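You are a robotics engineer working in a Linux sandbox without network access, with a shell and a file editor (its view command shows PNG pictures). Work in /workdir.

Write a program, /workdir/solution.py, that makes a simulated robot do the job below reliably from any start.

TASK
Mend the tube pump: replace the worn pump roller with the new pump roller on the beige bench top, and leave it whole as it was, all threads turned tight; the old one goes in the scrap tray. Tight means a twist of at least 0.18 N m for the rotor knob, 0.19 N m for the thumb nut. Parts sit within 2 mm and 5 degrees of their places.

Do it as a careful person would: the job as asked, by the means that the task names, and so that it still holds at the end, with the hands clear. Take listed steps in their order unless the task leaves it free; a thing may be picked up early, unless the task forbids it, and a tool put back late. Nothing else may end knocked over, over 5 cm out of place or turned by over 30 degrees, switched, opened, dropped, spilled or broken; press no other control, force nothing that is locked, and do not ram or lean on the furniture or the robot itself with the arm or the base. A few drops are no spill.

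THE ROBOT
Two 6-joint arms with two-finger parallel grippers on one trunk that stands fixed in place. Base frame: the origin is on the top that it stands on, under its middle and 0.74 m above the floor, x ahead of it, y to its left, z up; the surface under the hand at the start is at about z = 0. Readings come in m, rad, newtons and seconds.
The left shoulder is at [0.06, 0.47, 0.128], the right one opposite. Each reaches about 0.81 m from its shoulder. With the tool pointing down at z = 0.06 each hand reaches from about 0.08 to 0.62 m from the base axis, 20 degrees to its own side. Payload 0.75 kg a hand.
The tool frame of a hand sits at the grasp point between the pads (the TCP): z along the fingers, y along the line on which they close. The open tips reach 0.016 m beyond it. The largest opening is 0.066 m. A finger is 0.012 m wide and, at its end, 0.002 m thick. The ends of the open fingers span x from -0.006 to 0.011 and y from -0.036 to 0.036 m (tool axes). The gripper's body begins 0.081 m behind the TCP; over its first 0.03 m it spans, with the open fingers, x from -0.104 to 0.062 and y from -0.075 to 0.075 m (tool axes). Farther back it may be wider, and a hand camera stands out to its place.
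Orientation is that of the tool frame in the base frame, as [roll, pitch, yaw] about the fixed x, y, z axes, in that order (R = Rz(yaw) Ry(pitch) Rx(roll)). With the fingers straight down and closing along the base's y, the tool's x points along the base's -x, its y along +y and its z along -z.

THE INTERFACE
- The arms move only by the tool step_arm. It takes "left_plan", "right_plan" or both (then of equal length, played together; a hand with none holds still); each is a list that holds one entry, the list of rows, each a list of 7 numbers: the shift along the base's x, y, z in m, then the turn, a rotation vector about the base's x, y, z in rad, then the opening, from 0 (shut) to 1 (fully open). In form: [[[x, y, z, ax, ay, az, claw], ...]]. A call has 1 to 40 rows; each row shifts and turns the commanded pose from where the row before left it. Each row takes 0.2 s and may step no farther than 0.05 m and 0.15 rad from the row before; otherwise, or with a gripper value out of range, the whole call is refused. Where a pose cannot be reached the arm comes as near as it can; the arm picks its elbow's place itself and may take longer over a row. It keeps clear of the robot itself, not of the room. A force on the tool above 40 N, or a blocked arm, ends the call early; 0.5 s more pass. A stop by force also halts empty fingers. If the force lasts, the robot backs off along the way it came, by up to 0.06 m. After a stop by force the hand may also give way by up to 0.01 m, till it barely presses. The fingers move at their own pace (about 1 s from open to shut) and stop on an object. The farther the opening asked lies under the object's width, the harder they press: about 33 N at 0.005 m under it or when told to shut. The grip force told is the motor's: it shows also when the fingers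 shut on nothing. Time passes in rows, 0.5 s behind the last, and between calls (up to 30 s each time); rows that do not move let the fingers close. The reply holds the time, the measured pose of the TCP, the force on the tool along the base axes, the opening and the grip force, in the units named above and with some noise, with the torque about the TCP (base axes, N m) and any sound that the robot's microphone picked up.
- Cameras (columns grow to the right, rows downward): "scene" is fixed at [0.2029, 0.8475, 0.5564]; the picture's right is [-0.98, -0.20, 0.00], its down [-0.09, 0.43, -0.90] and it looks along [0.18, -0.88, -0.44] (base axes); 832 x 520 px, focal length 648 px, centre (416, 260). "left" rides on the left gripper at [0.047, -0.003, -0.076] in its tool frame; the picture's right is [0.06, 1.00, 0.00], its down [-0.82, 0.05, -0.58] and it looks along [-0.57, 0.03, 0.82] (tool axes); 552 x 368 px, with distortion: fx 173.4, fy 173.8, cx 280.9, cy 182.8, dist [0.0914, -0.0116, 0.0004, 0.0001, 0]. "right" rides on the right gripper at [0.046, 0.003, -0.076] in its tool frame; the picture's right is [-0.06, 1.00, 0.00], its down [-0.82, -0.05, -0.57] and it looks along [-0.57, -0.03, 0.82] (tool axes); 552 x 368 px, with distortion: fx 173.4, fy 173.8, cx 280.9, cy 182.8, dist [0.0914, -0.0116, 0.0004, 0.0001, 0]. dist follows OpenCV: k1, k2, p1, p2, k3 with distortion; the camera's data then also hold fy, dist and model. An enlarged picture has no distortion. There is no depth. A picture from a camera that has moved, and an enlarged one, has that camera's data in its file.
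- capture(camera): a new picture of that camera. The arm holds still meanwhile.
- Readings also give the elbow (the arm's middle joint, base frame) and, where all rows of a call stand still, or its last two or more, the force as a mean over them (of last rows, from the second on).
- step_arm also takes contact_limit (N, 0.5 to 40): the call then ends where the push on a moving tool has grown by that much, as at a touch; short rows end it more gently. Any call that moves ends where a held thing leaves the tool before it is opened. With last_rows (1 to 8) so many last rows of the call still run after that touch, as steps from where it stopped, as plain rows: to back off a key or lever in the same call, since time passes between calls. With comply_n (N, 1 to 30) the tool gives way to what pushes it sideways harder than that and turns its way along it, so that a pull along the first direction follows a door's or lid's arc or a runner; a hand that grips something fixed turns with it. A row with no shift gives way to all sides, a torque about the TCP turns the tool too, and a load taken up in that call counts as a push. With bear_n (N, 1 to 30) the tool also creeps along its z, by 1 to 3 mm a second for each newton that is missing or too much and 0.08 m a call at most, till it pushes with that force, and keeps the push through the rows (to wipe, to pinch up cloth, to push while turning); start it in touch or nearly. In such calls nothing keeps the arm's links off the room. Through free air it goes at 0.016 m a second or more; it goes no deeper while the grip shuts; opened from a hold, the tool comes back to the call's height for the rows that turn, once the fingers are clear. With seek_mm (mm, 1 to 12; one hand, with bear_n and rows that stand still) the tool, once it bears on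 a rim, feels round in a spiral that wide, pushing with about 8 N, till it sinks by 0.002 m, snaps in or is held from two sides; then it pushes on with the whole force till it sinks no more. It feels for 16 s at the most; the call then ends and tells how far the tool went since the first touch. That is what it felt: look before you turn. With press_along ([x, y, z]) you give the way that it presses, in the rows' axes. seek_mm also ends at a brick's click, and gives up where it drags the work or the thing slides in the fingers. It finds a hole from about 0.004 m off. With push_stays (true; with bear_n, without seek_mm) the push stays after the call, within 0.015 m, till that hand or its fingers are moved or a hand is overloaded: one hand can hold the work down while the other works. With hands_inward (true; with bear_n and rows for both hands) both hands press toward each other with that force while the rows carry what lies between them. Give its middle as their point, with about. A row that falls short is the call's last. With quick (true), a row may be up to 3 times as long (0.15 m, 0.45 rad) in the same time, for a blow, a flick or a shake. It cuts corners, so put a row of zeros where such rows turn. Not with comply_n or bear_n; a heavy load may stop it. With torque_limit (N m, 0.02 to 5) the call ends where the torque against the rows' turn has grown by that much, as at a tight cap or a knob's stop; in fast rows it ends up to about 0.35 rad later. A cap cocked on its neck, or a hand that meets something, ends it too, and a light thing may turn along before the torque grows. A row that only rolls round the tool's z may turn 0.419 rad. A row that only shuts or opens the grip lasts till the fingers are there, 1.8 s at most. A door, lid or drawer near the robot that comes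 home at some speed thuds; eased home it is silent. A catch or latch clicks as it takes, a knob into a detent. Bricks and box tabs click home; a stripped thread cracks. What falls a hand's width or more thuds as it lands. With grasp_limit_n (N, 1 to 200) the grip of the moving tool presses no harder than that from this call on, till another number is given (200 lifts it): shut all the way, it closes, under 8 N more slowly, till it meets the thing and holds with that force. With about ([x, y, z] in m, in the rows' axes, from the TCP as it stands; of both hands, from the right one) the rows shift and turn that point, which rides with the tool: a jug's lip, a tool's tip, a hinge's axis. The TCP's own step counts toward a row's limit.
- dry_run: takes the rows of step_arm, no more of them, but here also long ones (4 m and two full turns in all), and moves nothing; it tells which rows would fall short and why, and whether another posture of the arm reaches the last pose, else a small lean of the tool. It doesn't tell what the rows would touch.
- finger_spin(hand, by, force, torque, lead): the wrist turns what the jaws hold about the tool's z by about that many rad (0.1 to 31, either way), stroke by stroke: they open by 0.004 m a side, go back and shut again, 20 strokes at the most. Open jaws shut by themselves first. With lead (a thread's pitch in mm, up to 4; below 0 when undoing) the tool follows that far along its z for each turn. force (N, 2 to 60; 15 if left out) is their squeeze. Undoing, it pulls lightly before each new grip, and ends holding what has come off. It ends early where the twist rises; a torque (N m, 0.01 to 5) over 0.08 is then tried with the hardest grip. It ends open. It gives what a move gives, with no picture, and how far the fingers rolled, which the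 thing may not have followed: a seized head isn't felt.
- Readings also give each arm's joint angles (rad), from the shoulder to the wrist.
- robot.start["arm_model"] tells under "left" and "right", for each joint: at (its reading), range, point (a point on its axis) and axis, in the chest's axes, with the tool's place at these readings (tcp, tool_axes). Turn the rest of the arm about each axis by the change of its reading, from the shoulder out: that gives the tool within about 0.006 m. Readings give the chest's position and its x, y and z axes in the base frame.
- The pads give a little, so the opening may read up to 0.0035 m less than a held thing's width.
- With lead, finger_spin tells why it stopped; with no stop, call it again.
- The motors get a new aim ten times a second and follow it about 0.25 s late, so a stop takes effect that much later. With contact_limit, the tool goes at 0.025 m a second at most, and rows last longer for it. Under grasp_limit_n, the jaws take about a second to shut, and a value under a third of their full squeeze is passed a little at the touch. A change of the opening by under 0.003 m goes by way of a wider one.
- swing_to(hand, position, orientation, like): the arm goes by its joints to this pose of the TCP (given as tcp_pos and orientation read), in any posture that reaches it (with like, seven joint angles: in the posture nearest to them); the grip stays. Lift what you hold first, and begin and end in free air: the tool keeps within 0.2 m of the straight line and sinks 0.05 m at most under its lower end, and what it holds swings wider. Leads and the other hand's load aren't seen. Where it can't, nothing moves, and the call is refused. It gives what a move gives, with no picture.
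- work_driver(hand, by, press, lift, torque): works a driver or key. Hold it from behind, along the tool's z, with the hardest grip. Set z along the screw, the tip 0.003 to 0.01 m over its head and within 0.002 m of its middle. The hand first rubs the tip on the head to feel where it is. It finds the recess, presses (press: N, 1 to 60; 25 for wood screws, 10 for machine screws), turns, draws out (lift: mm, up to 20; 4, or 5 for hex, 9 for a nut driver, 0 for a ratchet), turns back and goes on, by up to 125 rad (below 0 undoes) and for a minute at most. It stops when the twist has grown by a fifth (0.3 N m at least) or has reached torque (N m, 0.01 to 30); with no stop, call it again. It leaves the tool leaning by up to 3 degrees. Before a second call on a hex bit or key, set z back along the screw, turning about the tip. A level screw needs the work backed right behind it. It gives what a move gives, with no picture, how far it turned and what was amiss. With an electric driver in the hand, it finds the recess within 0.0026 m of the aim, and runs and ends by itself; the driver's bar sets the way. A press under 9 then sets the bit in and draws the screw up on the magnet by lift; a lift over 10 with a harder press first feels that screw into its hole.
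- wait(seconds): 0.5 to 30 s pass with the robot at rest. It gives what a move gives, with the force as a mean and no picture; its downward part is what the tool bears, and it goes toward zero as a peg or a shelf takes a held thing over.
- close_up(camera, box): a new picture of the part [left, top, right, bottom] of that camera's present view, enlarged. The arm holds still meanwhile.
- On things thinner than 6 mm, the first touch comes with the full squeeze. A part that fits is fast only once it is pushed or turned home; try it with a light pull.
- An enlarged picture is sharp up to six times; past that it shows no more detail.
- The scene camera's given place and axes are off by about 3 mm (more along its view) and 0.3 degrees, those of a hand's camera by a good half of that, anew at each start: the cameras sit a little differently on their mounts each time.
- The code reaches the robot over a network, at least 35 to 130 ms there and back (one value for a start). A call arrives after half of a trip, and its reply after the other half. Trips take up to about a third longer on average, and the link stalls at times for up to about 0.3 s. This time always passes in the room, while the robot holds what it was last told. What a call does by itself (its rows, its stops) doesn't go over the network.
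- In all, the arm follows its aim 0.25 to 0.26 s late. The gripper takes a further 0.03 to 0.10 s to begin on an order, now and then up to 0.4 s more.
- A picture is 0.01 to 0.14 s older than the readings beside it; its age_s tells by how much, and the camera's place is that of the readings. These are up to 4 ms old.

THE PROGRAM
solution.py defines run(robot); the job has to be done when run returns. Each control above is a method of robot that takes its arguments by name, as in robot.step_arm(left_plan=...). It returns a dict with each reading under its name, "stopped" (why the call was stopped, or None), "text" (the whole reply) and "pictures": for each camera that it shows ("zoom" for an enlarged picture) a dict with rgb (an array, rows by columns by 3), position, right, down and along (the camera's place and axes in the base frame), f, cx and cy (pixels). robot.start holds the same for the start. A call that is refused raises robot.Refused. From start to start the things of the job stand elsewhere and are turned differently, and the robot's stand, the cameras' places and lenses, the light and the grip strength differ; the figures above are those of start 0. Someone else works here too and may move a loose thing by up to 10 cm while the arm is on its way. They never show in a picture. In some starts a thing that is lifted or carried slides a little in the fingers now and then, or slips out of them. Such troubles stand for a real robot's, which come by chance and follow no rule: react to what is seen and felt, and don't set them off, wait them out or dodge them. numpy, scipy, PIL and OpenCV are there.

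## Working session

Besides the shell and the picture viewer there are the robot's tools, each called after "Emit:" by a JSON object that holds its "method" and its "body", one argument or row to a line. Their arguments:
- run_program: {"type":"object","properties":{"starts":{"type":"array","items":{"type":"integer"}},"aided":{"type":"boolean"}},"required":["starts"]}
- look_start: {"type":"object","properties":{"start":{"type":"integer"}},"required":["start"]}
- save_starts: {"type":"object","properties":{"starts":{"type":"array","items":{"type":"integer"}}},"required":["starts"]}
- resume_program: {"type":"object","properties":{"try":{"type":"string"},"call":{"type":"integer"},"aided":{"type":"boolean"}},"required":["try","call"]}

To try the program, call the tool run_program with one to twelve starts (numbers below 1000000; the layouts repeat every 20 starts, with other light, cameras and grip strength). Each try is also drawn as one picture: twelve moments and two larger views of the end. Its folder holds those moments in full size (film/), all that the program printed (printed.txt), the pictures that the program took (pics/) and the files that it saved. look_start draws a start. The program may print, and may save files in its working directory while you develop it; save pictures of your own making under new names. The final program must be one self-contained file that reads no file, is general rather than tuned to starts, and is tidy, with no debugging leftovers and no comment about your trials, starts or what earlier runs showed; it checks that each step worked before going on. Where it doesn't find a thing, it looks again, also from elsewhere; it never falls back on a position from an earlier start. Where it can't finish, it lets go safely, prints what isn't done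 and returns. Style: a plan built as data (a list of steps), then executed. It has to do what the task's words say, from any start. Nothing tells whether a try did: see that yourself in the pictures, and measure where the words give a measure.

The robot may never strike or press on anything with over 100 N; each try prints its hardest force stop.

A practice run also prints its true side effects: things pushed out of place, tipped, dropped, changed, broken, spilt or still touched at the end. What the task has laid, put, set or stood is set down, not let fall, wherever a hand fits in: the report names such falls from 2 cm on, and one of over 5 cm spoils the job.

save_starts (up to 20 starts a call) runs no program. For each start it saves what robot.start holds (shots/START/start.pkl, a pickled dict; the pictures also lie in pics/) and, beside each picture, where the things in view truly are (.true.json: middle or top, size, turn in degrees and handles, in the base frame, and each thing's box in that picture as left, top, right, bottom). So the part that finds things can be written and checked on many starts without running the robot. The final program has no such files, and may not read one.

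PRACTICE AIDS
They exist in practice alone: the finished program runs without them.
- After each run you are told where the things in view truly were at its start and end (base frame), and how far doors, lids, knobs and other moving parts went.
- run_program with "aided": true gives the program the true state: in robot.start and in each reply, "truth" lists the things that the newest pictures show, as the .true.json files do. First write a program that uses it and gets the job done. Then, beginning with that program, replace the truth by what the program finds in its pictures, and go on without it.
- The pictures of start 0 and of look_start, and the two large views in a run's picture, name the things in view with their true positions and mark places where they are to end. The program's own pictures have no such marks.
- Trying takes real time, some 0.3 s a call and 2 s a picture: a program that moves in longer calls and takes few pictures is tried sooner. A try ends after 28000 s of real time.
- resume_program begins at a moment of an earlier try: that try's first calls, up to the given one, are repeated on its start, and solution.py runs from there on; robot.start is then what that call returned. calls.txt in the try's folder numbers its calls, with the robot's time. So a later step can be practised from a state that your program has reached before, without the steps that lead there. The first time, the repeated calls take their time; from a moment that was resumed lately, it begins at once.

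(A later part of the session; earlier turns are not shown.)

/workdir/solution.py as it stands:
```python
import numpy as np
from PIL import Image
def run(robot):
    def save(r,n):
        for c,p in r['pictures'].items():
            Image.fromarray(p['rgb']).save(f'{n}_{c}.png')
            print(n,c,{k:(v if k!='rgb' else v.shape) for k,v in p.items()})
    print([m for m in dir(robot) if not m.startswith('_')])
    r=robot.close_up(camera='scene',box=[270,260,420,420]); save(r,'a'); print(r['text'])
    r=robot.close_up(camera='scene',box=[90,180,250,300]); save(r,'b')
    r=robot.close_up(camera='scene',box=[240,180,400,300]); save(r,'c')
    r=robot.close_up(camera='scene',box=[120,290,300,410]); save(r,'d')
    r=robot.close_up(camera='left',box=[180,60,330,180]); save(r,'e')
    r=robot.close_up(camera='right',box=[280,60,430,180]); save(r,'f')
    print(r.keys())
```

View /workdir/tmp/a.png

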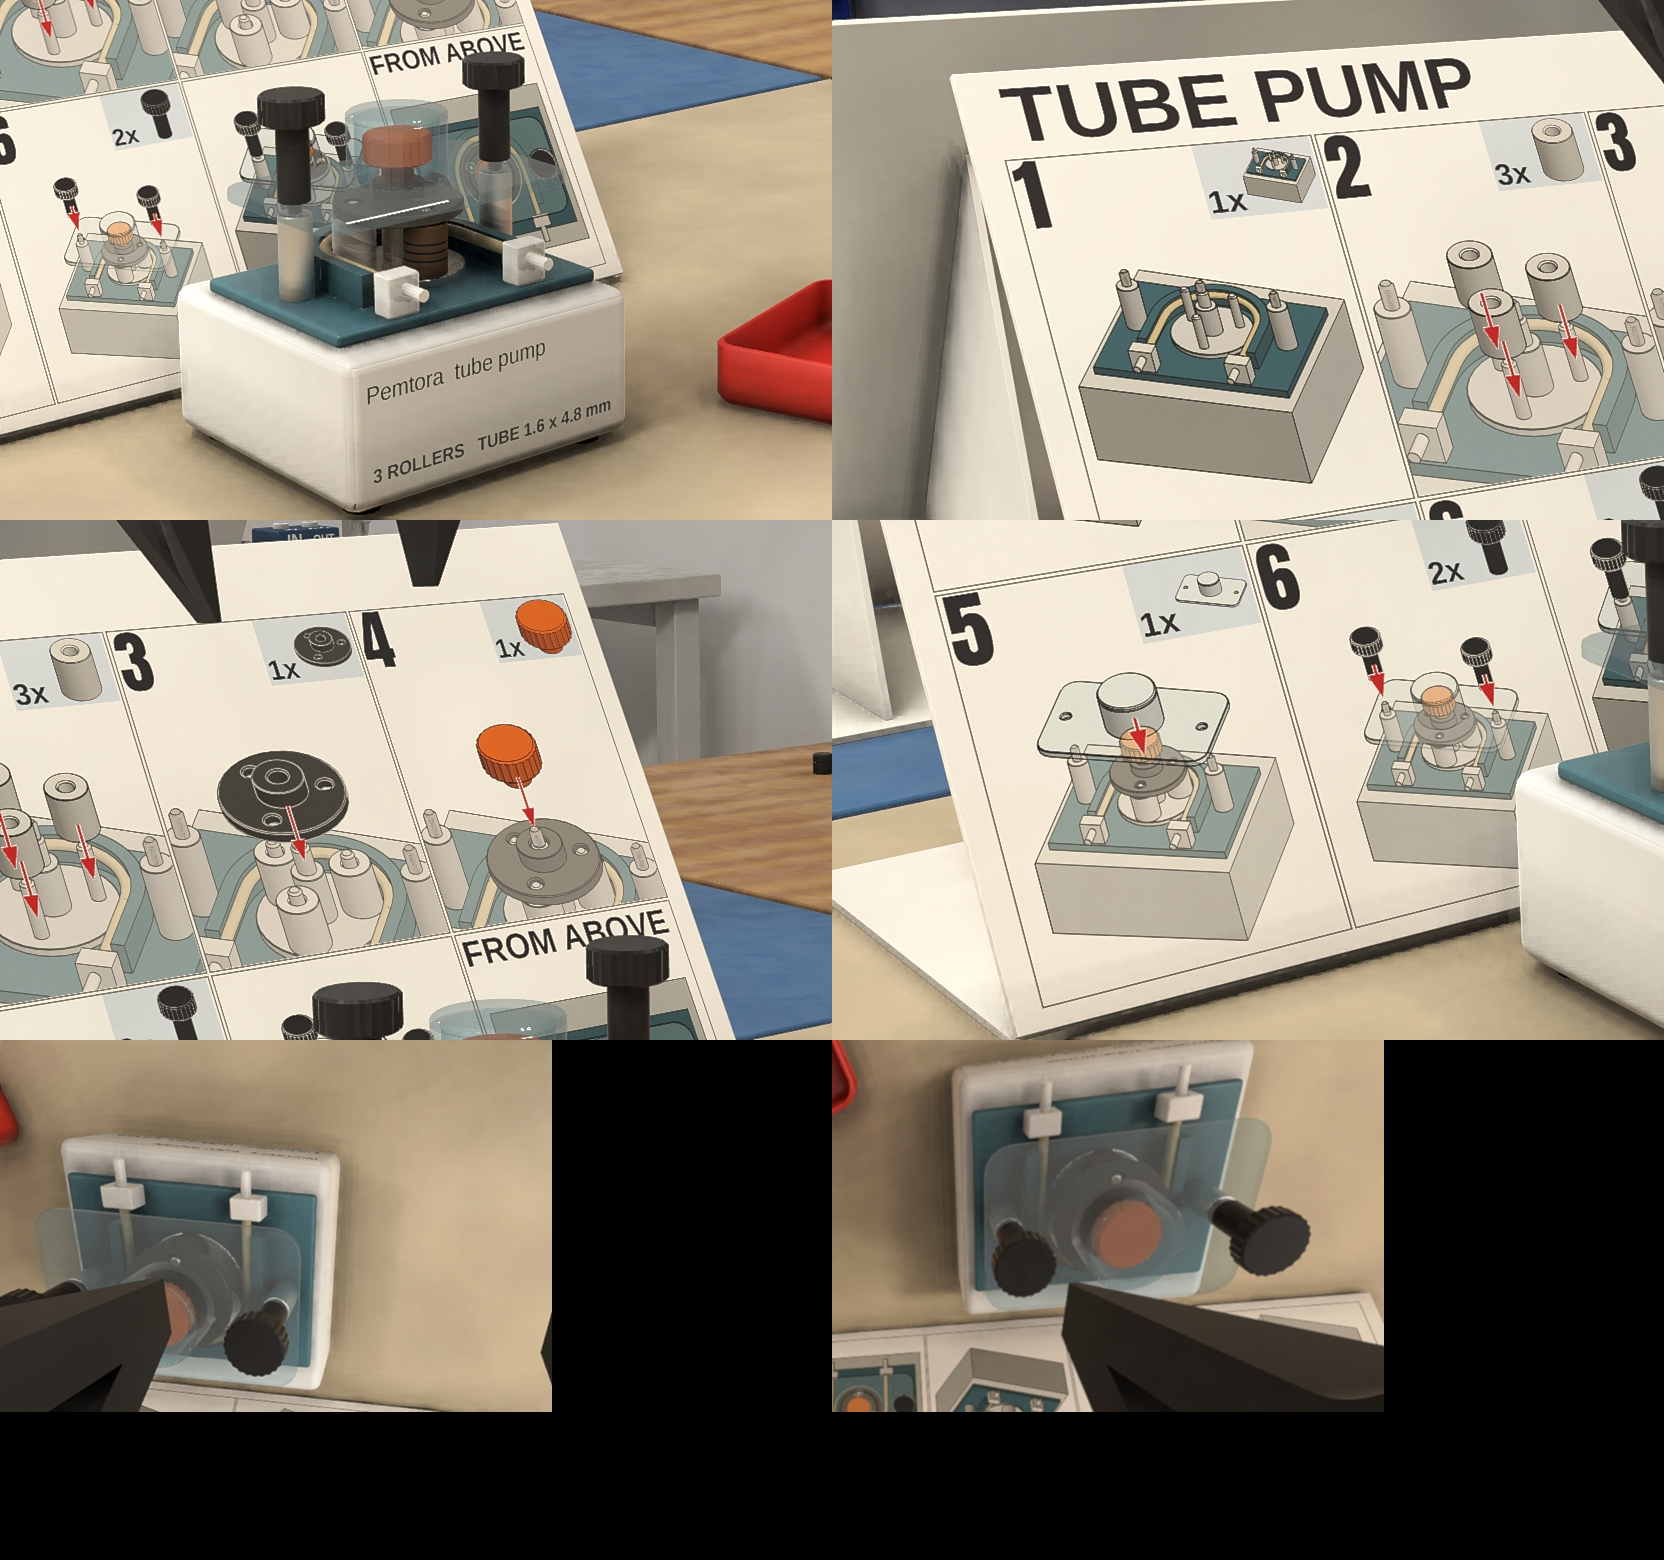

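```bash
cd /workdir; mkdir -p dev
cat > dev/base0.py <<'EOF'
import numpy as np, pickle, time
from scipy.spatial.transform import Rotation as Rot
def pose_of(r,h):
    T=np.eye(4); T[:3,:3]=Rot.from_euler('xyz',r[h+'_orientation']).as_matrix(); T[:3,3]=r[h+'_tcp_pos']; return T
def down(p,yaw=0,lean=0):
    T=np.eye(4); T[:3,:3]=Rot.from_euler('z',yaw).as_matrix()@Rot.from_euler('y',-lean).as_matrix()@np.diag([-1.,1,-1]); T[:3,3]=p; return T
class H:
    def __init__(s,robot):
        s.robot=robot; s.r=robot.start; s.claw={'left':1,'right':1}; s.log=[]
    def call(s,name,**k):
        r=getattr(s.robot,name)(**k)
        if 'left_tcp_pos' in r or 'right_tcp_pos' in r: s.r={**s.r,**r}
        s.log.append((name,k,r,{a:b for a,b in s.r.items() if a not in('pictures','truth','text','arm_model')})); return r
    def rows(s,h,dp,dr,step=0.03,hold=0):
        n=int(max(1,np.ceil(np.linalg.norm(dp)/step),np.ceil(np.linalg.norm(dr)/0.12)))
        return [[*map(float,dp/n),*map(float,dr/n),s.claw[h]]]*n+[[0,0,0,0,0,0,s.claw[h]]]*hold
    def rel(s,h,dp,dr=(0,0,0),step=0.03,hold=0,**k):
        return s.call('step_arm',**{h+'_plan':[s.rows(h,np.array(dp,float),np.array(dr,float),step,hold)]},**k)
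    def err(s,h,T):
        C=pose_of(s.r,h); return T[:3,3]-C[:3,3],Rot.from_matrix(T[:3,:3]@C[:3,:3].T).as_rotvec()
    def go(s,h,T,n=2,show=True):
        for i in range(n):
            dp,dr=s.err(h,T); r=s.rel(h,dp,dr)
            dp,dr=s.err(h,T)
            if show: print('  go',h,i,np.round(dp*1000,1),np.round(np.degrees(dr),1),r['stopped'],list(r['pictures']),s.r[h+'_ft_force'])
        return r
    def save(s): pickle.dump(s.log,open('log.pkl','wb'))
EOF
cat dev/base0.py > solution.py; cat >> solution.py <<'EOF'
def run(robot):
    a=H(robot)
    print(robot.start['truth'])
    P=np.array([t['centre'] for t in robot.start['truth'] if t['name']=='pump drive'][0]); P[2]=0
    r=a.go('right',down([0.25,-0.3,0.29]),1); print(r['text'])
    for d,yaw in [((0,0,0.25),0),((-0.05,0,0.2),0),((0,0,0.18),0),((0,0.05,0.185),0),((0,0,0.2),0.8),((0,0,0.2),-0.8),((0,0,0.22),-1.57),((-0.13,0,0.2),0),((-0.13,0,0.08),0),((-0.13,0.13,0.1),-0.8)]:
        a.go('left',down(P+d,yaw),3)
        r=a.call('capture',camera='left')
        r=a.call('close_up',camera='left',box=[142,20,418,204])
    print(r['text'])
    a.save()
EOF
```

```text
(no output)
```

Emit:
{"method": "run_program", "body": {
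  "starts": [11],
  "aided": true
}}

```text
start 11: the program ran to its end; ended at 39 s after 51 calls; force stops 0; side effects: none; picture: runs/003_start11/film.png
truly, at the start (base frame, m): pump roller middle [0.286, 0.18, 0.011], turned -93.0 degrees; rotor disc middle [0.27, 0.05, 0.105], turned -90.0 degrees; pump guard middle [0.27, 0.05, 0.124], turned -90.0 degrees; rotor knob middle [0.27, 0.05, 0.122], turned -90.0 degrees; thumb nut middle [0.27, 0.1, 0.134], turned -90.0 degrees; thumb nut middle [0.27, 0.0, 0.134], turned -90.0 degrees; worn pump roller middle [0.252, 0.05, 0.087], turned -90.0 degrees; pump scrap top [0.251, -0.214, 0.004], turned -117.0 degrees; leaflet middle [0.49, 0.164, 0.133], turned -90.0 degrees; pump drive middle [0.27, 0.05, 0.06], turned -90.0 degrees; scrap tray middle [0.251, -0.214, 0.014], turned -117.0 degrees; pinion middle [0.23, -0.41, 0.011], turned -88.0 degrees
truly, at the end (base frame, m): pump roller middle [0.286, 0.18, 0.011], turned -93.0 degrees; pump roller middle [0.279, 0.034, 0.087], turned -90.0 degrees; pump roller middle [0.279, 0.066, 0.087], turned -90.0 degrees; rotor disc middle [0.27, 0.05, 0.105], turned -90.0 degrees; pump guard middle [0.27, 0.05, 0.124], turned -90.0 degrees; rotor knob middle [0.27, 0.05, 0.122], turned -90.0 degrees; thumb nut middle [0.27, 0.1, 0.134], turned -90.0 degrees; thumb nut middle [0.27, 0.0, 0.134], turned -90.0 degrees; worn pump roller middle [0.251, 0.05, 0.087], turned -90.0 degrees; pump scrap top [0.251, -0.214, 0.004], turned -117.0 degrees; pump drive middle [0.27, 0.05, 0.06], turned -90.0 degrees; scrap tray middle [0.251, -0.214, 0.014], turned -117.0 degrees; pinion middle [0.23, -0.41, 0.011], turned -88.0 degrees; clamp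 finger middle [0.35, -0.45, 0.018], turned -96.0 degrees; leaflet middle [0.49, 0.164, 0.133], turned -90.0 degrees
 -0.01]
right_finger_gap: 0.066
right_grasp_force: 0.2
right_joint angles: [0.735, -0.318, 0.0, 1.679, 0.003, 1.777, 0.737]
right_elbow: [0.033, -0.4967, 0.433]
right joints allow a turn about the tool's z of: [2.269, -3.665]
chest position: [-0.0002, 0.0001, 0.1281]
chest axes: [[1.0, 0.0, 0.0], [0.0, 1.0, 0.0], [0.0, 0.0, 1.0]]
  go left 0 [ 2.4 -1.7  0.4] [-0.1 -0.1  0.1] None [] [-1.8, 1.9, -0.8]
  go left 1 [-0.1  2.   0.3] [0.1 0.1 0. ] None [] [-1.6, 3.0, -1.2]
  go left 2 [-0.7  1.1  1.5] [-0.1 -0.  -0.1] None [] [1.3, -1.7, 0.0]
  go left 0 [-1.2 -0.9  5. ] [-0.9 -0.2  0. ] None [] [1.6, -4.4, 1.3]
  go left 1 [-0.8 -0.6  1. ] [-0.1 -0.  -0. ] None [] [1.6, -4.0, 0.4]
  go left 2 [-0.9 -0.5  0.3] [ 0.1  0.  -0.1] None [] [0.4, -2.0, -0.2]
  go left 0 [ 2.2 -3.9 -7.9] [ 0.7  0.2 -0.3] None [] [0.2, 2.8, -0.1]
  go left 1 [0.2 1.6 0.1] [ 0.2 -0.   0. ] None [] [-1.6, 3.2, -0.7]
  go left 2 [0.1 1.8 0.2] [ 0.2 -0.   0.2] None [] [-0.5, 1.8, -0.3]
  go left 0 [-1.8  0.4  4.8] [-0.7 -0.5 -0.2] None [] [1.9, -2.7, 0.8]
  go left 1 [ 0.2 -0.2  1. ] [-0.4  0.   0.2] None [] [2.0, -2.5, 0.4]
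  go left 2 [0.  0.  0.2] [0.1 0.3 0.2] None [] [1.7, -2.6, 0.2]
  go left 0 [ 1.8 -2.2 -6.7] [0.1 1.5 0.3] None [] [-1.5, 2.7, -1.3]
  go left 1 [-0.2  0.7  0.4] [-0.5  0.  -0.4] None [] [-1.5, 2.5, -0.5]
  go left 2 [-0.3  1.6  0.5] [-0.2  0.1  0. ] None [] [0.1, -1.8, 0.5]
  go left 0 [ 0.3 -1.2 -0.9] [-0.7 -1.9 -0. ] None [] [-1.1, 3.1, -1.8]
  go left 1 [-1.3  1.9  3.1] [-0.4 -0.5  0.2] None [] [0.9, -3.5, 1.5]
  go left 2 [-1.   0.5  6.1] [-0.5 -0.4  0.2] None [] [1.7, -3.0, 0.4]
  go left 0 [ 0.8 -0.3 -0.6] [ 0.5 -1.1 -0.8] None [] [-0.2, 0.4, -1.5]
  go left 1 [-0.9  0.  -1.6] [0.4 0.  0. ] None [] [1.8, -2.4, 1.2]
  go left 2 [ 0.5 -0.7 -1.5] [-0.  -0.   0.3] None [] [0.2, 1.4, -0.6]
  go left 0 [-1.6  0.4  0.9] [-2.7  1.1  0.3] None [] [1.0, -4.0, 0.1]
  go left 1 [ 1.6 -0.6 -0.4] [-0.2  0.1 -0.3] None [] [0.2, -3.0, 0.8]
  go left 2 [ 1.1 -0.6 -0.1] [-0.1 -0.1  0.2] None [] [0.4, -4.1, 0.3]
  go left 0 [  0.5  -0.6 -10.1] [1.8 0.1 0.1] None [] [-0.1, -0.6, -0.1]
  go left 1 [-0.6 -3.4  3.4] [-0.2 -0.  -0.3] None [] [1.0, 2.7, -0.3]
  go left 2 [-1.1 -0.4  0.8] [-0.1 -0.  -0.1] None [] [-0.2, 2.4, -1.1]
  go left 0 [ 2.1  4.9 -0.7] [-0.3 -0.5  0. ] None [] [1.2, -1.9, -0.3]
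  go left 1 [ 0.3 -1.3  0. ] [-0.5 -0.2  0.3] None [] [1.8, -2.1, 0.4]
  go left 2 [-0.4 -0.4 -0.1] [ 0.1  0.  -0. ] None [] [0.7, -1.7, 0.0]
2.10 times; it has an f, cx and cy of its own
```

```bash
cd /workdir; head -c 2500 runs/003_start11/printed.txt | tail -c 1200; ls runs/003_start11/ runs/003_start11/pics | head -30; python3 -c "
import pickle
from PIL import Image
L=pickle.load(open('runs/003_start11/log.pkl','rb'))
ims=[r['pictures']['left']['rgb'] for n,k,r,s in L if n=='capture']
print([r['text'] for n,k,r,s in L if n=='capture'][0])
print([r['truth'] for n,k,r,s in L if n=='capture'][0])
W=Image.new('RGB',(552*3,368*4))
for k,im in enumerate(ims): W.paste(Image.fromarray(im),((k%3)*552,(k//3)*368))
W.save('tmp/a.png')
"
```

```text
 'yaw': -90.0, 'tilt': 0, 'foot_top_z': [0.0, 0.119]}, {'name': 'scrap tray', 'centre': [0.251, -0.214, 0.014], 'size': [0.11, 0.08, 0.028], 'yaw': -117.0, 'tilt': 0, 'foot_top_z': [0.0, 0.028]}, {'name': 'pinion', 'centre': [0.23, -0.41, 0.011], 'size': [0.028, 0.028, 0.022], 'yaw': -88.0, 'tilt': 0, 'foot_top_z': [0.0, 0.022]}]
  go right 0 [-0.3 -2.5 -4.1] [-0.2  0.   0.1] None [] [0.1, 1.8, 1.4]
t: 2.2
left_tcp_pos: [0.3124, 0.1639, 0.2908]
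left_orientation: [3.131, -0.007, 3.138]
left_ft_force: [0.5, 0.1, -0.5]
left_torque: [-0.02, 0.01, 0.03]
left_finger_gap: 0.066
left_grasp_force: 0.0
left_joint angles: [0.881, 0.169, 0.0, 1.143, 0.0, 1.843, 0.876]
left_elbow: [0.1295, 0.3857, 0.4152]
right_tcp_pos: [0.2503, -0.2975, 0.2941]
right_orientation: [3.138, 0.0, 3.14]
right_ft_force: [0.1, 1.8, 1.4]
right_torque: [0.05, 0.0, -0.01]
right_finger_gap: 0.066
right_grasp_force: 0.2
right_joint angles: [0.735, -0.318, 0.0, 1.679, 0.003, 1.777, 0.737]
right_elbow: [0.033, -0.4967, 0.433]
right joints allow a turn about the tool's z of: [2.269, -3.665]
chest position: [-0.0002, 0.0001, 0.1281]
chest axes: [[1.0, 0.0, 0.0], [0.0, 1.0, 0.0], [0.0, 0.0, 1.0]]
  go left 0 [ 2.4 -1.7  0.4] [runs/003_start11/:
calls.txt
film
film.png
log.pkl
pics
printed.txt
solution.py

runs/003_start11/pics:
000_left.json
000_left.png
000_right.json
000_right.png
000_scene.json
000_scene.png
006_left.json
006_left.png
007_zoom.json
007_zoom.png
011_left.json
011_left.png
012_zoom.json
012_zoom.png
017_left.json
017_left.png
018_zoom.json
018_zoom.png
022_left.json
022_left.png
taken
[{'name': 'pump roller', 'centre': [0.286, 0.18, 0.011], 'size': [0.018, 0.018, 0.022], 'yaw': -93.0, 'tilt': 0, 'foot_top_z': [0.0, 0.022]}, {'name': 'rotor disc', 'centre': [0.27, 0.05, 0.105], 'size': [0.054, 0.054, 0.013], 'yaw': -90.0, 'tilt': 0, 'foot_top_z': [0.099, 0.112]}, {'name': 'pump guard', 'centre': [0.27, 0.05, 0.124], 'size': [0.124, 0.08, 0.034], 'yaw': -90.0, 'tilt': 0, 'foot_top_z': [0.107, 0.141]}, {'name': 'rotor knob', 'centre': [0.27, 0.05, 0.122], 'size': [0.028, 0.028, 0.02], 'yaw': -90.0, 'tilt': 0, 'foot_top_z': [0.112, 0.132]}, {'name': 'thumb nut', 'centre': [0.27, 0.1, 0.134], 'size': [0.026, 0.026, 0.044], 'yaw': -90.0, 'tilt':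 0, 'foot_top_z': [0.112, 0.156]}, {'name': 'thumb nut', 'centre': [0.27, 0.0, 0.134], 'size': [0.026, 0.026, 0.044], 'yaw': -90.0, 'tilt': 0, 'foot_top_z': [0.112, 0.156]}, {'name': 'worn pump roller', 'centre': [0.252, 0.05, 0.087], 'size': [0.018, 0.018, 0.022], 'yaw': -90.0, 'tilt': 0, 'foot_top_z': [0.076, 0.098]}, {'name': 'pump scrap', 'top': [0.251, -0.214, 0.004], 'size': [0.104, 0.074], 'yaw': -117.0}, {'name': 'pump drive', 'centre': [0.27, 0.05, 0.06], 'size': [0.14, 0.13, 0.119], 'yaw': -90.0, 'tilt': 0, 'foot_top_z': [0.0, 0.119]}, {'name': 'scrap tray', 'centre': [0.251, -0.214, 0.014], 'size': [0.11, 0.08, 0.028], 'yaw': -117.0, 'tilt': 0, 'foot_top_z': [0.0, 0.028]}, {'name': 'leaflet', 'centre': [0.49, 0.164, 0.133], 'size': [0.42, 0.193, 0.265], 'yaw': -90.0, 'tilt': 0, 'foot_top_z': [0.0, 0.265]}, {'name': 'pinion', 'centre': [0.23, -0.41, 0.011], 'size': [0.028, 0.028, 0.022], 'yaw': -88.0, 'tilt': 0, 'foot_top_z': [0.0, 0.022]}, {'name': 'clamp finger', 'centre': [0.35, -0.45, 0.018], 'size': [0.022, 0.04, 0.036], 'yaw': -96.0, 'tilt': 0, 'foot_top_z': [0.0, 0.036]}]
```

View /workdir/tmp/a.png

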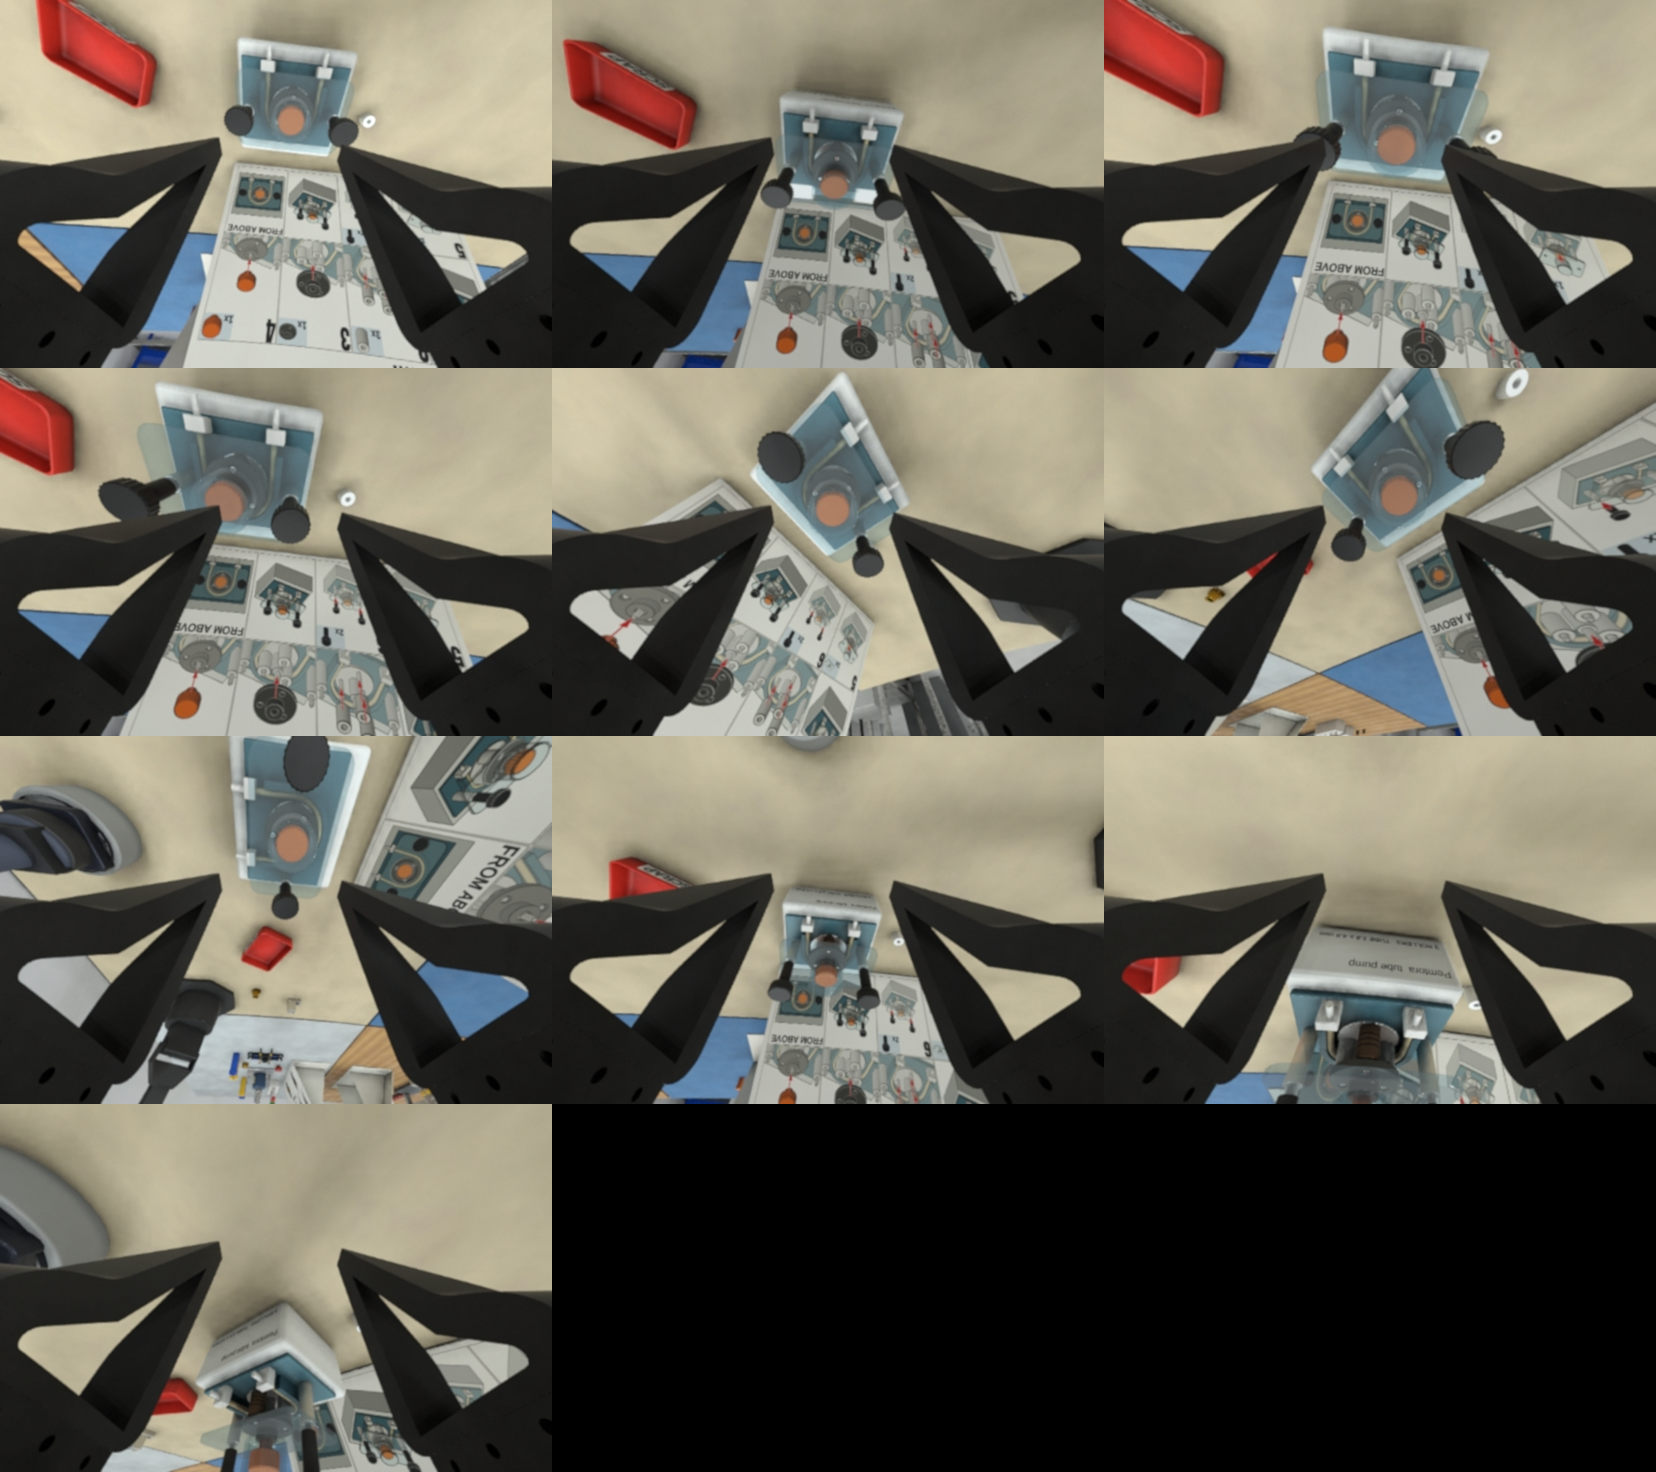

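```bash
cd /workdir; python3 -c "
import pickle
from PIL import Image
L=pickle.load(open('runs/003_start11/log.pkl','rb'))
ims=[r['pictures']['zoom'] for n,k,r,s in L if n=='close_up']
print({k:v for k,v in ims[0].items() if k!='rgb'}, ims[0]['rgb'].shape)
W=Image.new('RGB',(552*3,372*2))
for k,i in enumerate([0,1,2,3,4,6]): W.paste(Image.fromarray(ims[i]['rgb']),((k%3)*552,(k//3)*372))
W.save('tmp/a.png')
"; cat runs/003_start11/calls.txt | head -20
```

```text
{'position': array([0.2243, 0.0452, 0.324 ]), 'right': array([-6.130e-02,  9.981e-01,  3.000e-04]), 'down': array([0.8167, 0.05  , 0.5749]), 'along': array([ 0.5738,  0.0355, -0.8182]), 'f': 364.0, 'cx': 277.6, 'cy': 324.2, 'age_s': 0.027} (372, 552, 3)
1 2.2 s step_arm
2 3.8 s step_arm
3 4.6 s step_arm
4 5.4 s step_arm
5 5.5 s capture
6 5.5 s close_up
7 6.7 s step_arm
8 7.5 s step_arm
9 8.3 s step_arm
10 8.4 s capture
11 8.5 s close_up
12 9.5 s step_arm
13 10.2 s step_arm
14 11.1 s step_arm
15 11.2 s capture
16 11.3 s close_up
17 12.3 s step_arm
18 13.1 s step_arm
19 13.9 s step_arm
20 13.9 s capture
```

View /workdir/tmp/a.png

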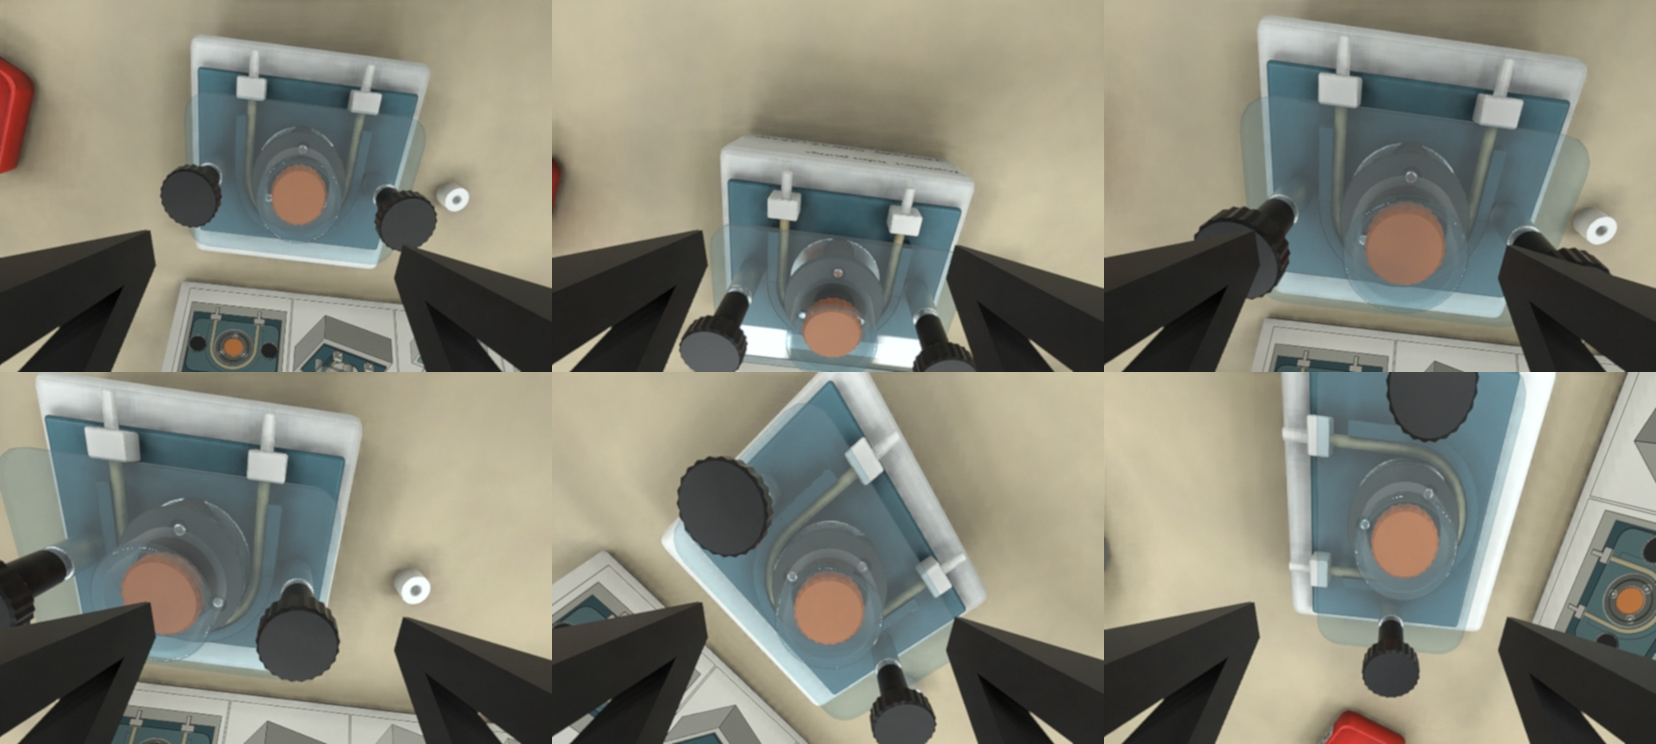

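```bash
cd /workdir; cat > dev/m1.py <<'EOF'
import numpy as np, json, pickle, cv2
from PIL import Image
from scipy.optimize import least_squares
from scipy.spatial.transform import Rotation as Rot
c=json.load(open('runs/002_start4/pics/001_zoom.json')); print(c)
R=np.array([c['right'],c['down'],c['along']]).T; p=np.array(c['position'])
def loc2base(q): return np.array([0.32+q[1],-q[0],q[2]])
def proj(q):
    v=R.T@(loc2base(q)-p); return np.array([v[0]/v[2]*c['f']+c['cx'],v[1]/v[2]*c['f']+c['cy']])
print(proj([-.05,0,.156]),proj([.05,0,.156]),proj([0,0,.132]),proj([0,0,.141]),proj([-.07,-.065,0]),proj([.07,-.065,0]),proj([-.07,.065,0]))
im=Image.open('runs/002_start4/a_zoom.png').crop((160,30,660,520)).resize((1500,1470),Image.BICUBIC); 
a=np.array(im)
for x in range(200,660,50): cv2.line(a,((x-160)*3,0),((x-160)*3,15),(255,0,0),2); cv2.putText(a,str(x),((x-160)*3,35),0,0.6,(255,0,0),2)
for y in range(50,520,50): cv2.line(a,(0,(y-30)*3),(15,(y-30)*3),(255,0,0),2); cv2.putText(a,str(y),(18,(y-30)*3),0,0.6,(255,0,0),2)
Image.fromarray(a).save('tmp/a.png')
EOF
python3 dev/m1.py
```

```text
{'position': [-0.4419, 0.5251, 0.3614], 'right': [-0.657, -0.7539, 0.0], 'down': [-0.1449, 0.1263, -0.9814], 'along': [0.7398, -0.6448, -0.1922], 'f': 2321.6, 'cx': 646.8, 'cy': 0.0, 'age_s': 0.085}
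[283.32302741  79.58006609] [487.09242076  44.20564325] [389.95389219 118.77192655] [389.4835419   97.28099451] [343.50807391 518.55675271] [624.71052464 427.86064799] [169.99037313 422.5185451 ]
```

View /workdir/tmp/a.png

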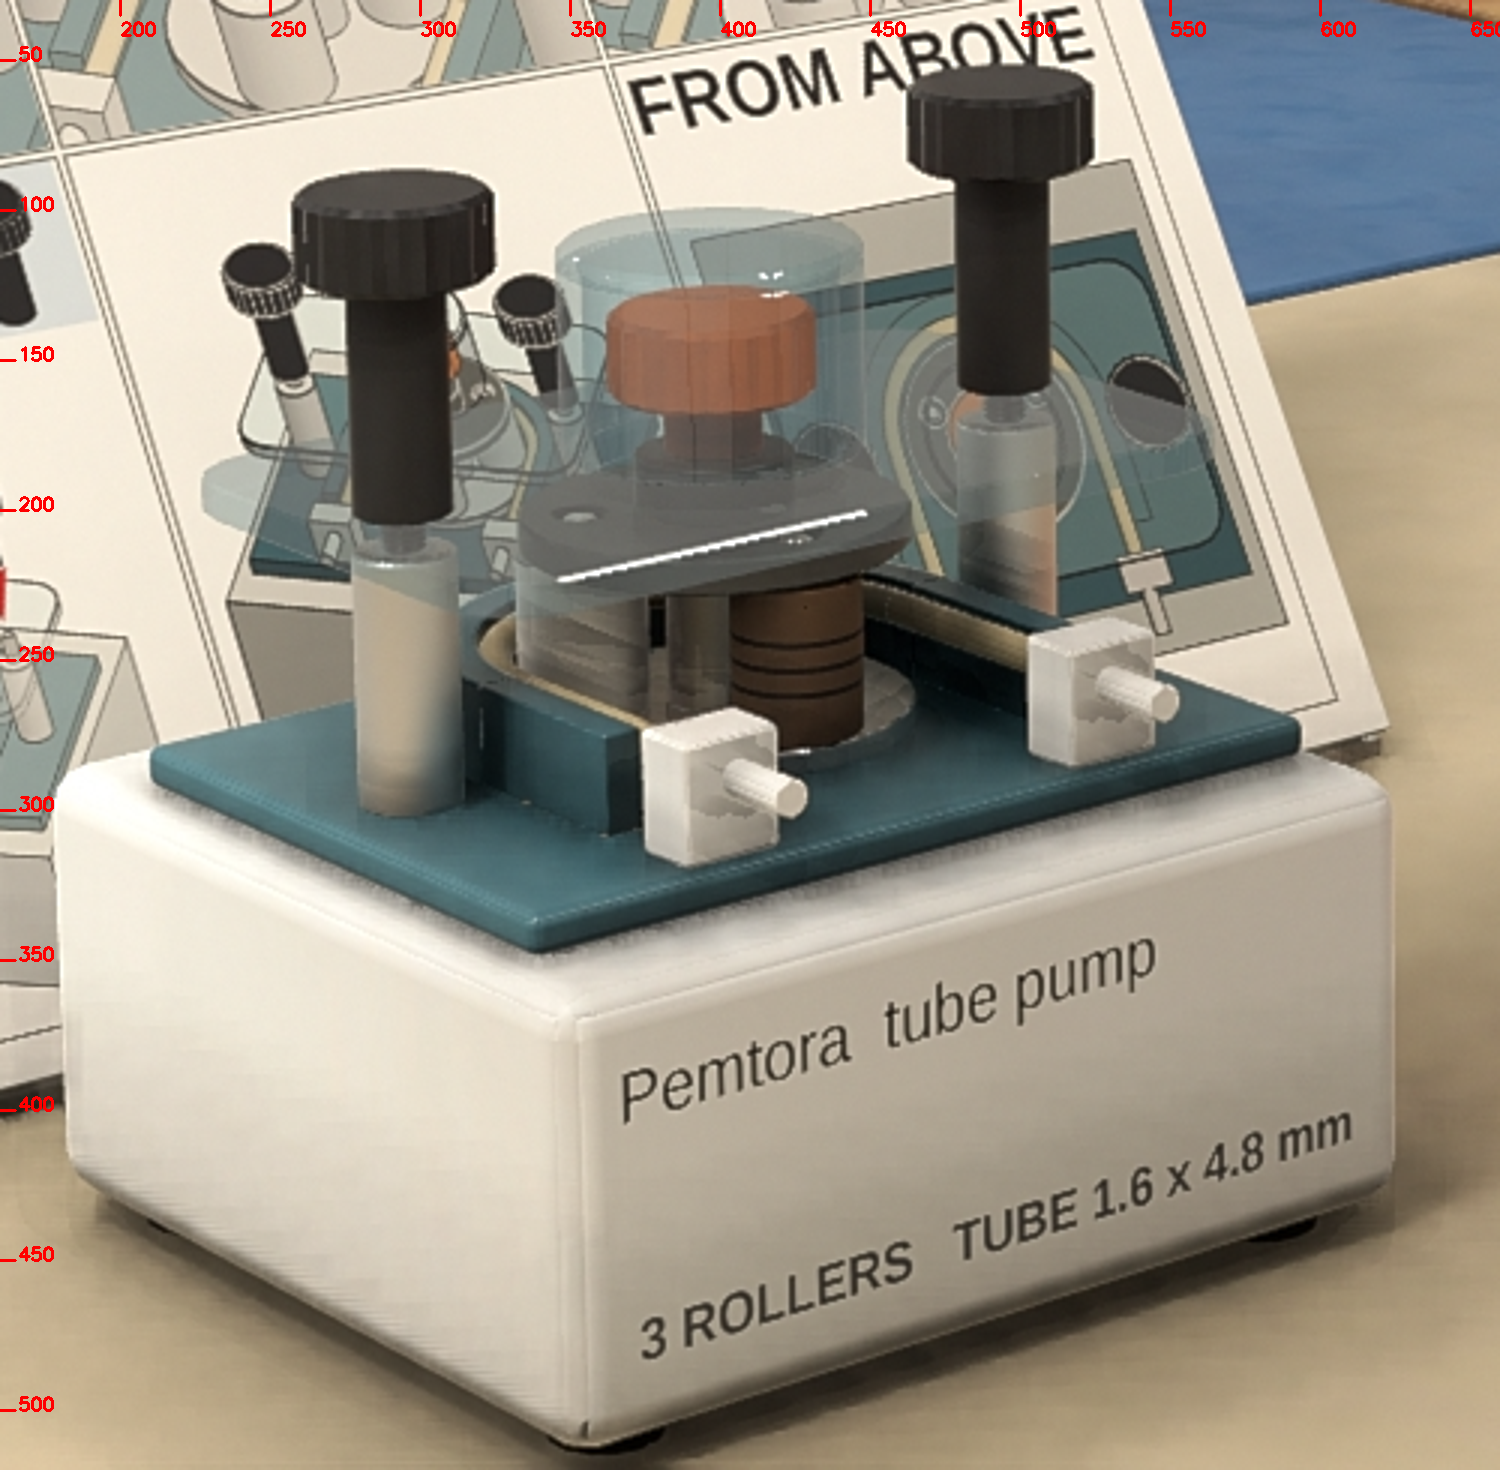

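```bash
cd /workdir; cat > dev/m2.py <<'EOF'
exec(open('dev/m1.py').read().split('print(proj')[0])
off=np.array([7.1,14.6])
def bp(X,Y,ax,val):
    u=np.array([160+X/3,30+Y/3])-off
    d=R@np.array([(u[0]-c['cx'])/c['f'],(u[1]-c['cy'])/c['f'],1])
    o=np.array([-p[1],p[0]-0.32,p[2]]); d=np.array([-d[1],d[0],d[2]])
    return np.round((o+d*(val-o[ax])/d[ax])*1000,1)
print('post bottom',bp(411,800,1,0),'post top',bp(406,550,1,0),'nut bottom',bp(402,512,1,0),'head bottom',bp(394,277,1,0),'knob top',bp(711,305,1,0),'knob head bottom',bp(712,393,1,0),'dome top',bp(709,238,1,0))
print('widths: head',bp(292,230,1,0)-bp(495,230,1,0))
for n,a,b,q in [('head',292,495,(-.05,0,.15)),('stem',350,450,(-.05,0,.13)),('post',356,460,(-.05,0,.09)),('stud',382,426,(-.05,0,.11)),('dome',555,863,(0,0,.13)),('knob',608,816,(0,0,.13)),('neck',665,762,(0,0,.12)),('hub',636,795,(0,0,.11)),('disc',518,910,(0,0,.1)),('roller',732,864,(0,-.0185,.09))]:
    print(n,round((b-a)/3*(R.T@(loc2base(q)-p))[2]/c['f']*1000,1))
for z in (0.069,0.070,0.071):
    print(z,'plate top corners',bp(537,916,2,z),bp(150,750,2,z),bp(1300,718,2,z),'clamp',bp(686,866,2,z),bp(778,843,2,z),bp(645,848,2,z),'clamp2',bp(1070,765,2,z),bp(1155,745,2,z),bp(1030,750,2,z),'wall',bp(608,834,2,z),bp(642,827,2,z))
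print('plate bottom',bp(540,953,0,-0.06),bp(537,916,0,-0.06),'clamp top',bp(683,743,1,-.048),bp(686,866,1,-.048),'wall top',bp(607,738,1,-0.03),bp(608,834,1,-.03),'barb',bp(792,798,0,-.03))
EOF
python3 dev/m2.py
```

```text
{'position': [-0.4419, 0.5251, 0.3614], 'right': [-0.657, -0.7539, 0.0], 'down': [-0.1449, 0.1263, -0.9814], 'along': [0.7398, -0.6448, -0.1922], 'f': 2321.6, 'cx': 646.8, 'cy': 0.0, 'age_s': 0.085}
post bottom [-49.8   0.   73.2] post top [-49.4   0.  107.5] nut bottom [-49.8   0.  112.8] head bottom [-49.9   0.  144.6] knob top [1.000e-01 0.000e+00 1.327e+02] knob head bottom [-1.000e-01  0.000e+00  1.204e+02] dome top [ -0.    0.  142.1]
widths: head [-30.9   0.    4.8]
head 26.5
stem 13.1
post 13.8
stud 5.8
dome 41.9
knob 28.3
neck 13.2
hub 21.7
disc 53.6
roller 17.8
0.069 plate top corners [-56.7 -40.3  69. ] [-58.   53.5  69. ] [ 70.9 -39.3  69. ] clamp [-30.9 -36.3  69. ] [-16.3 -36.5  69. ] [-30.7 -26.7  69. ] clamp2 [ 33.5 -35.2  69. ] [ 47.9 -35.8  69. ] [ 33.5 -26.2  69. ] wall [-31.1 -18.6  69. ] [-26.  -19.1  69. ]
0.07 plate top corners [-58.3 -42.8  70. ] [-59.6  50.7  70. ] [ 68.9 -41.8  70. ] clamp [-32.6 -38.8  70. ] [-18. -39.  70.] [-32.4 -29.2  70. ] clamp2 [ 31.6 -37.7  70. ] [ 45.9 -38.3  70. ] [ 31.6 -28.7  70. ] wall [-32.8 -21.1  70. ] [-27.7 -21.6  70. ]
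0.071 plate top corners [-59.9 -45.3  71. ] [-61.2  47.9  71. ] [ 66.8 -44.3  71. ] clamp [-34.2 -41.3  71. ] [-19.7 -41.4  71. ] [-34.1 -31.7  71. ] clamp2 [ 29.7 -40.2  71. ] [ 44.  -40.7  71. ] [ 29.6 -31.3  71. ] wall [-34.5 -23.7  71. ] [-29.4 -24.2  71. ]
plate bottom [-60.  -45.9  66.3] [-60.  -45.4  71.1] clamp top [-38.8 -48.   90.2] [-38.8 -48.   73.7] wall top [-38.5 -30.   86.5] [-38.7 -30.   73.5] barb [-30.  -59.4  83.7]
```

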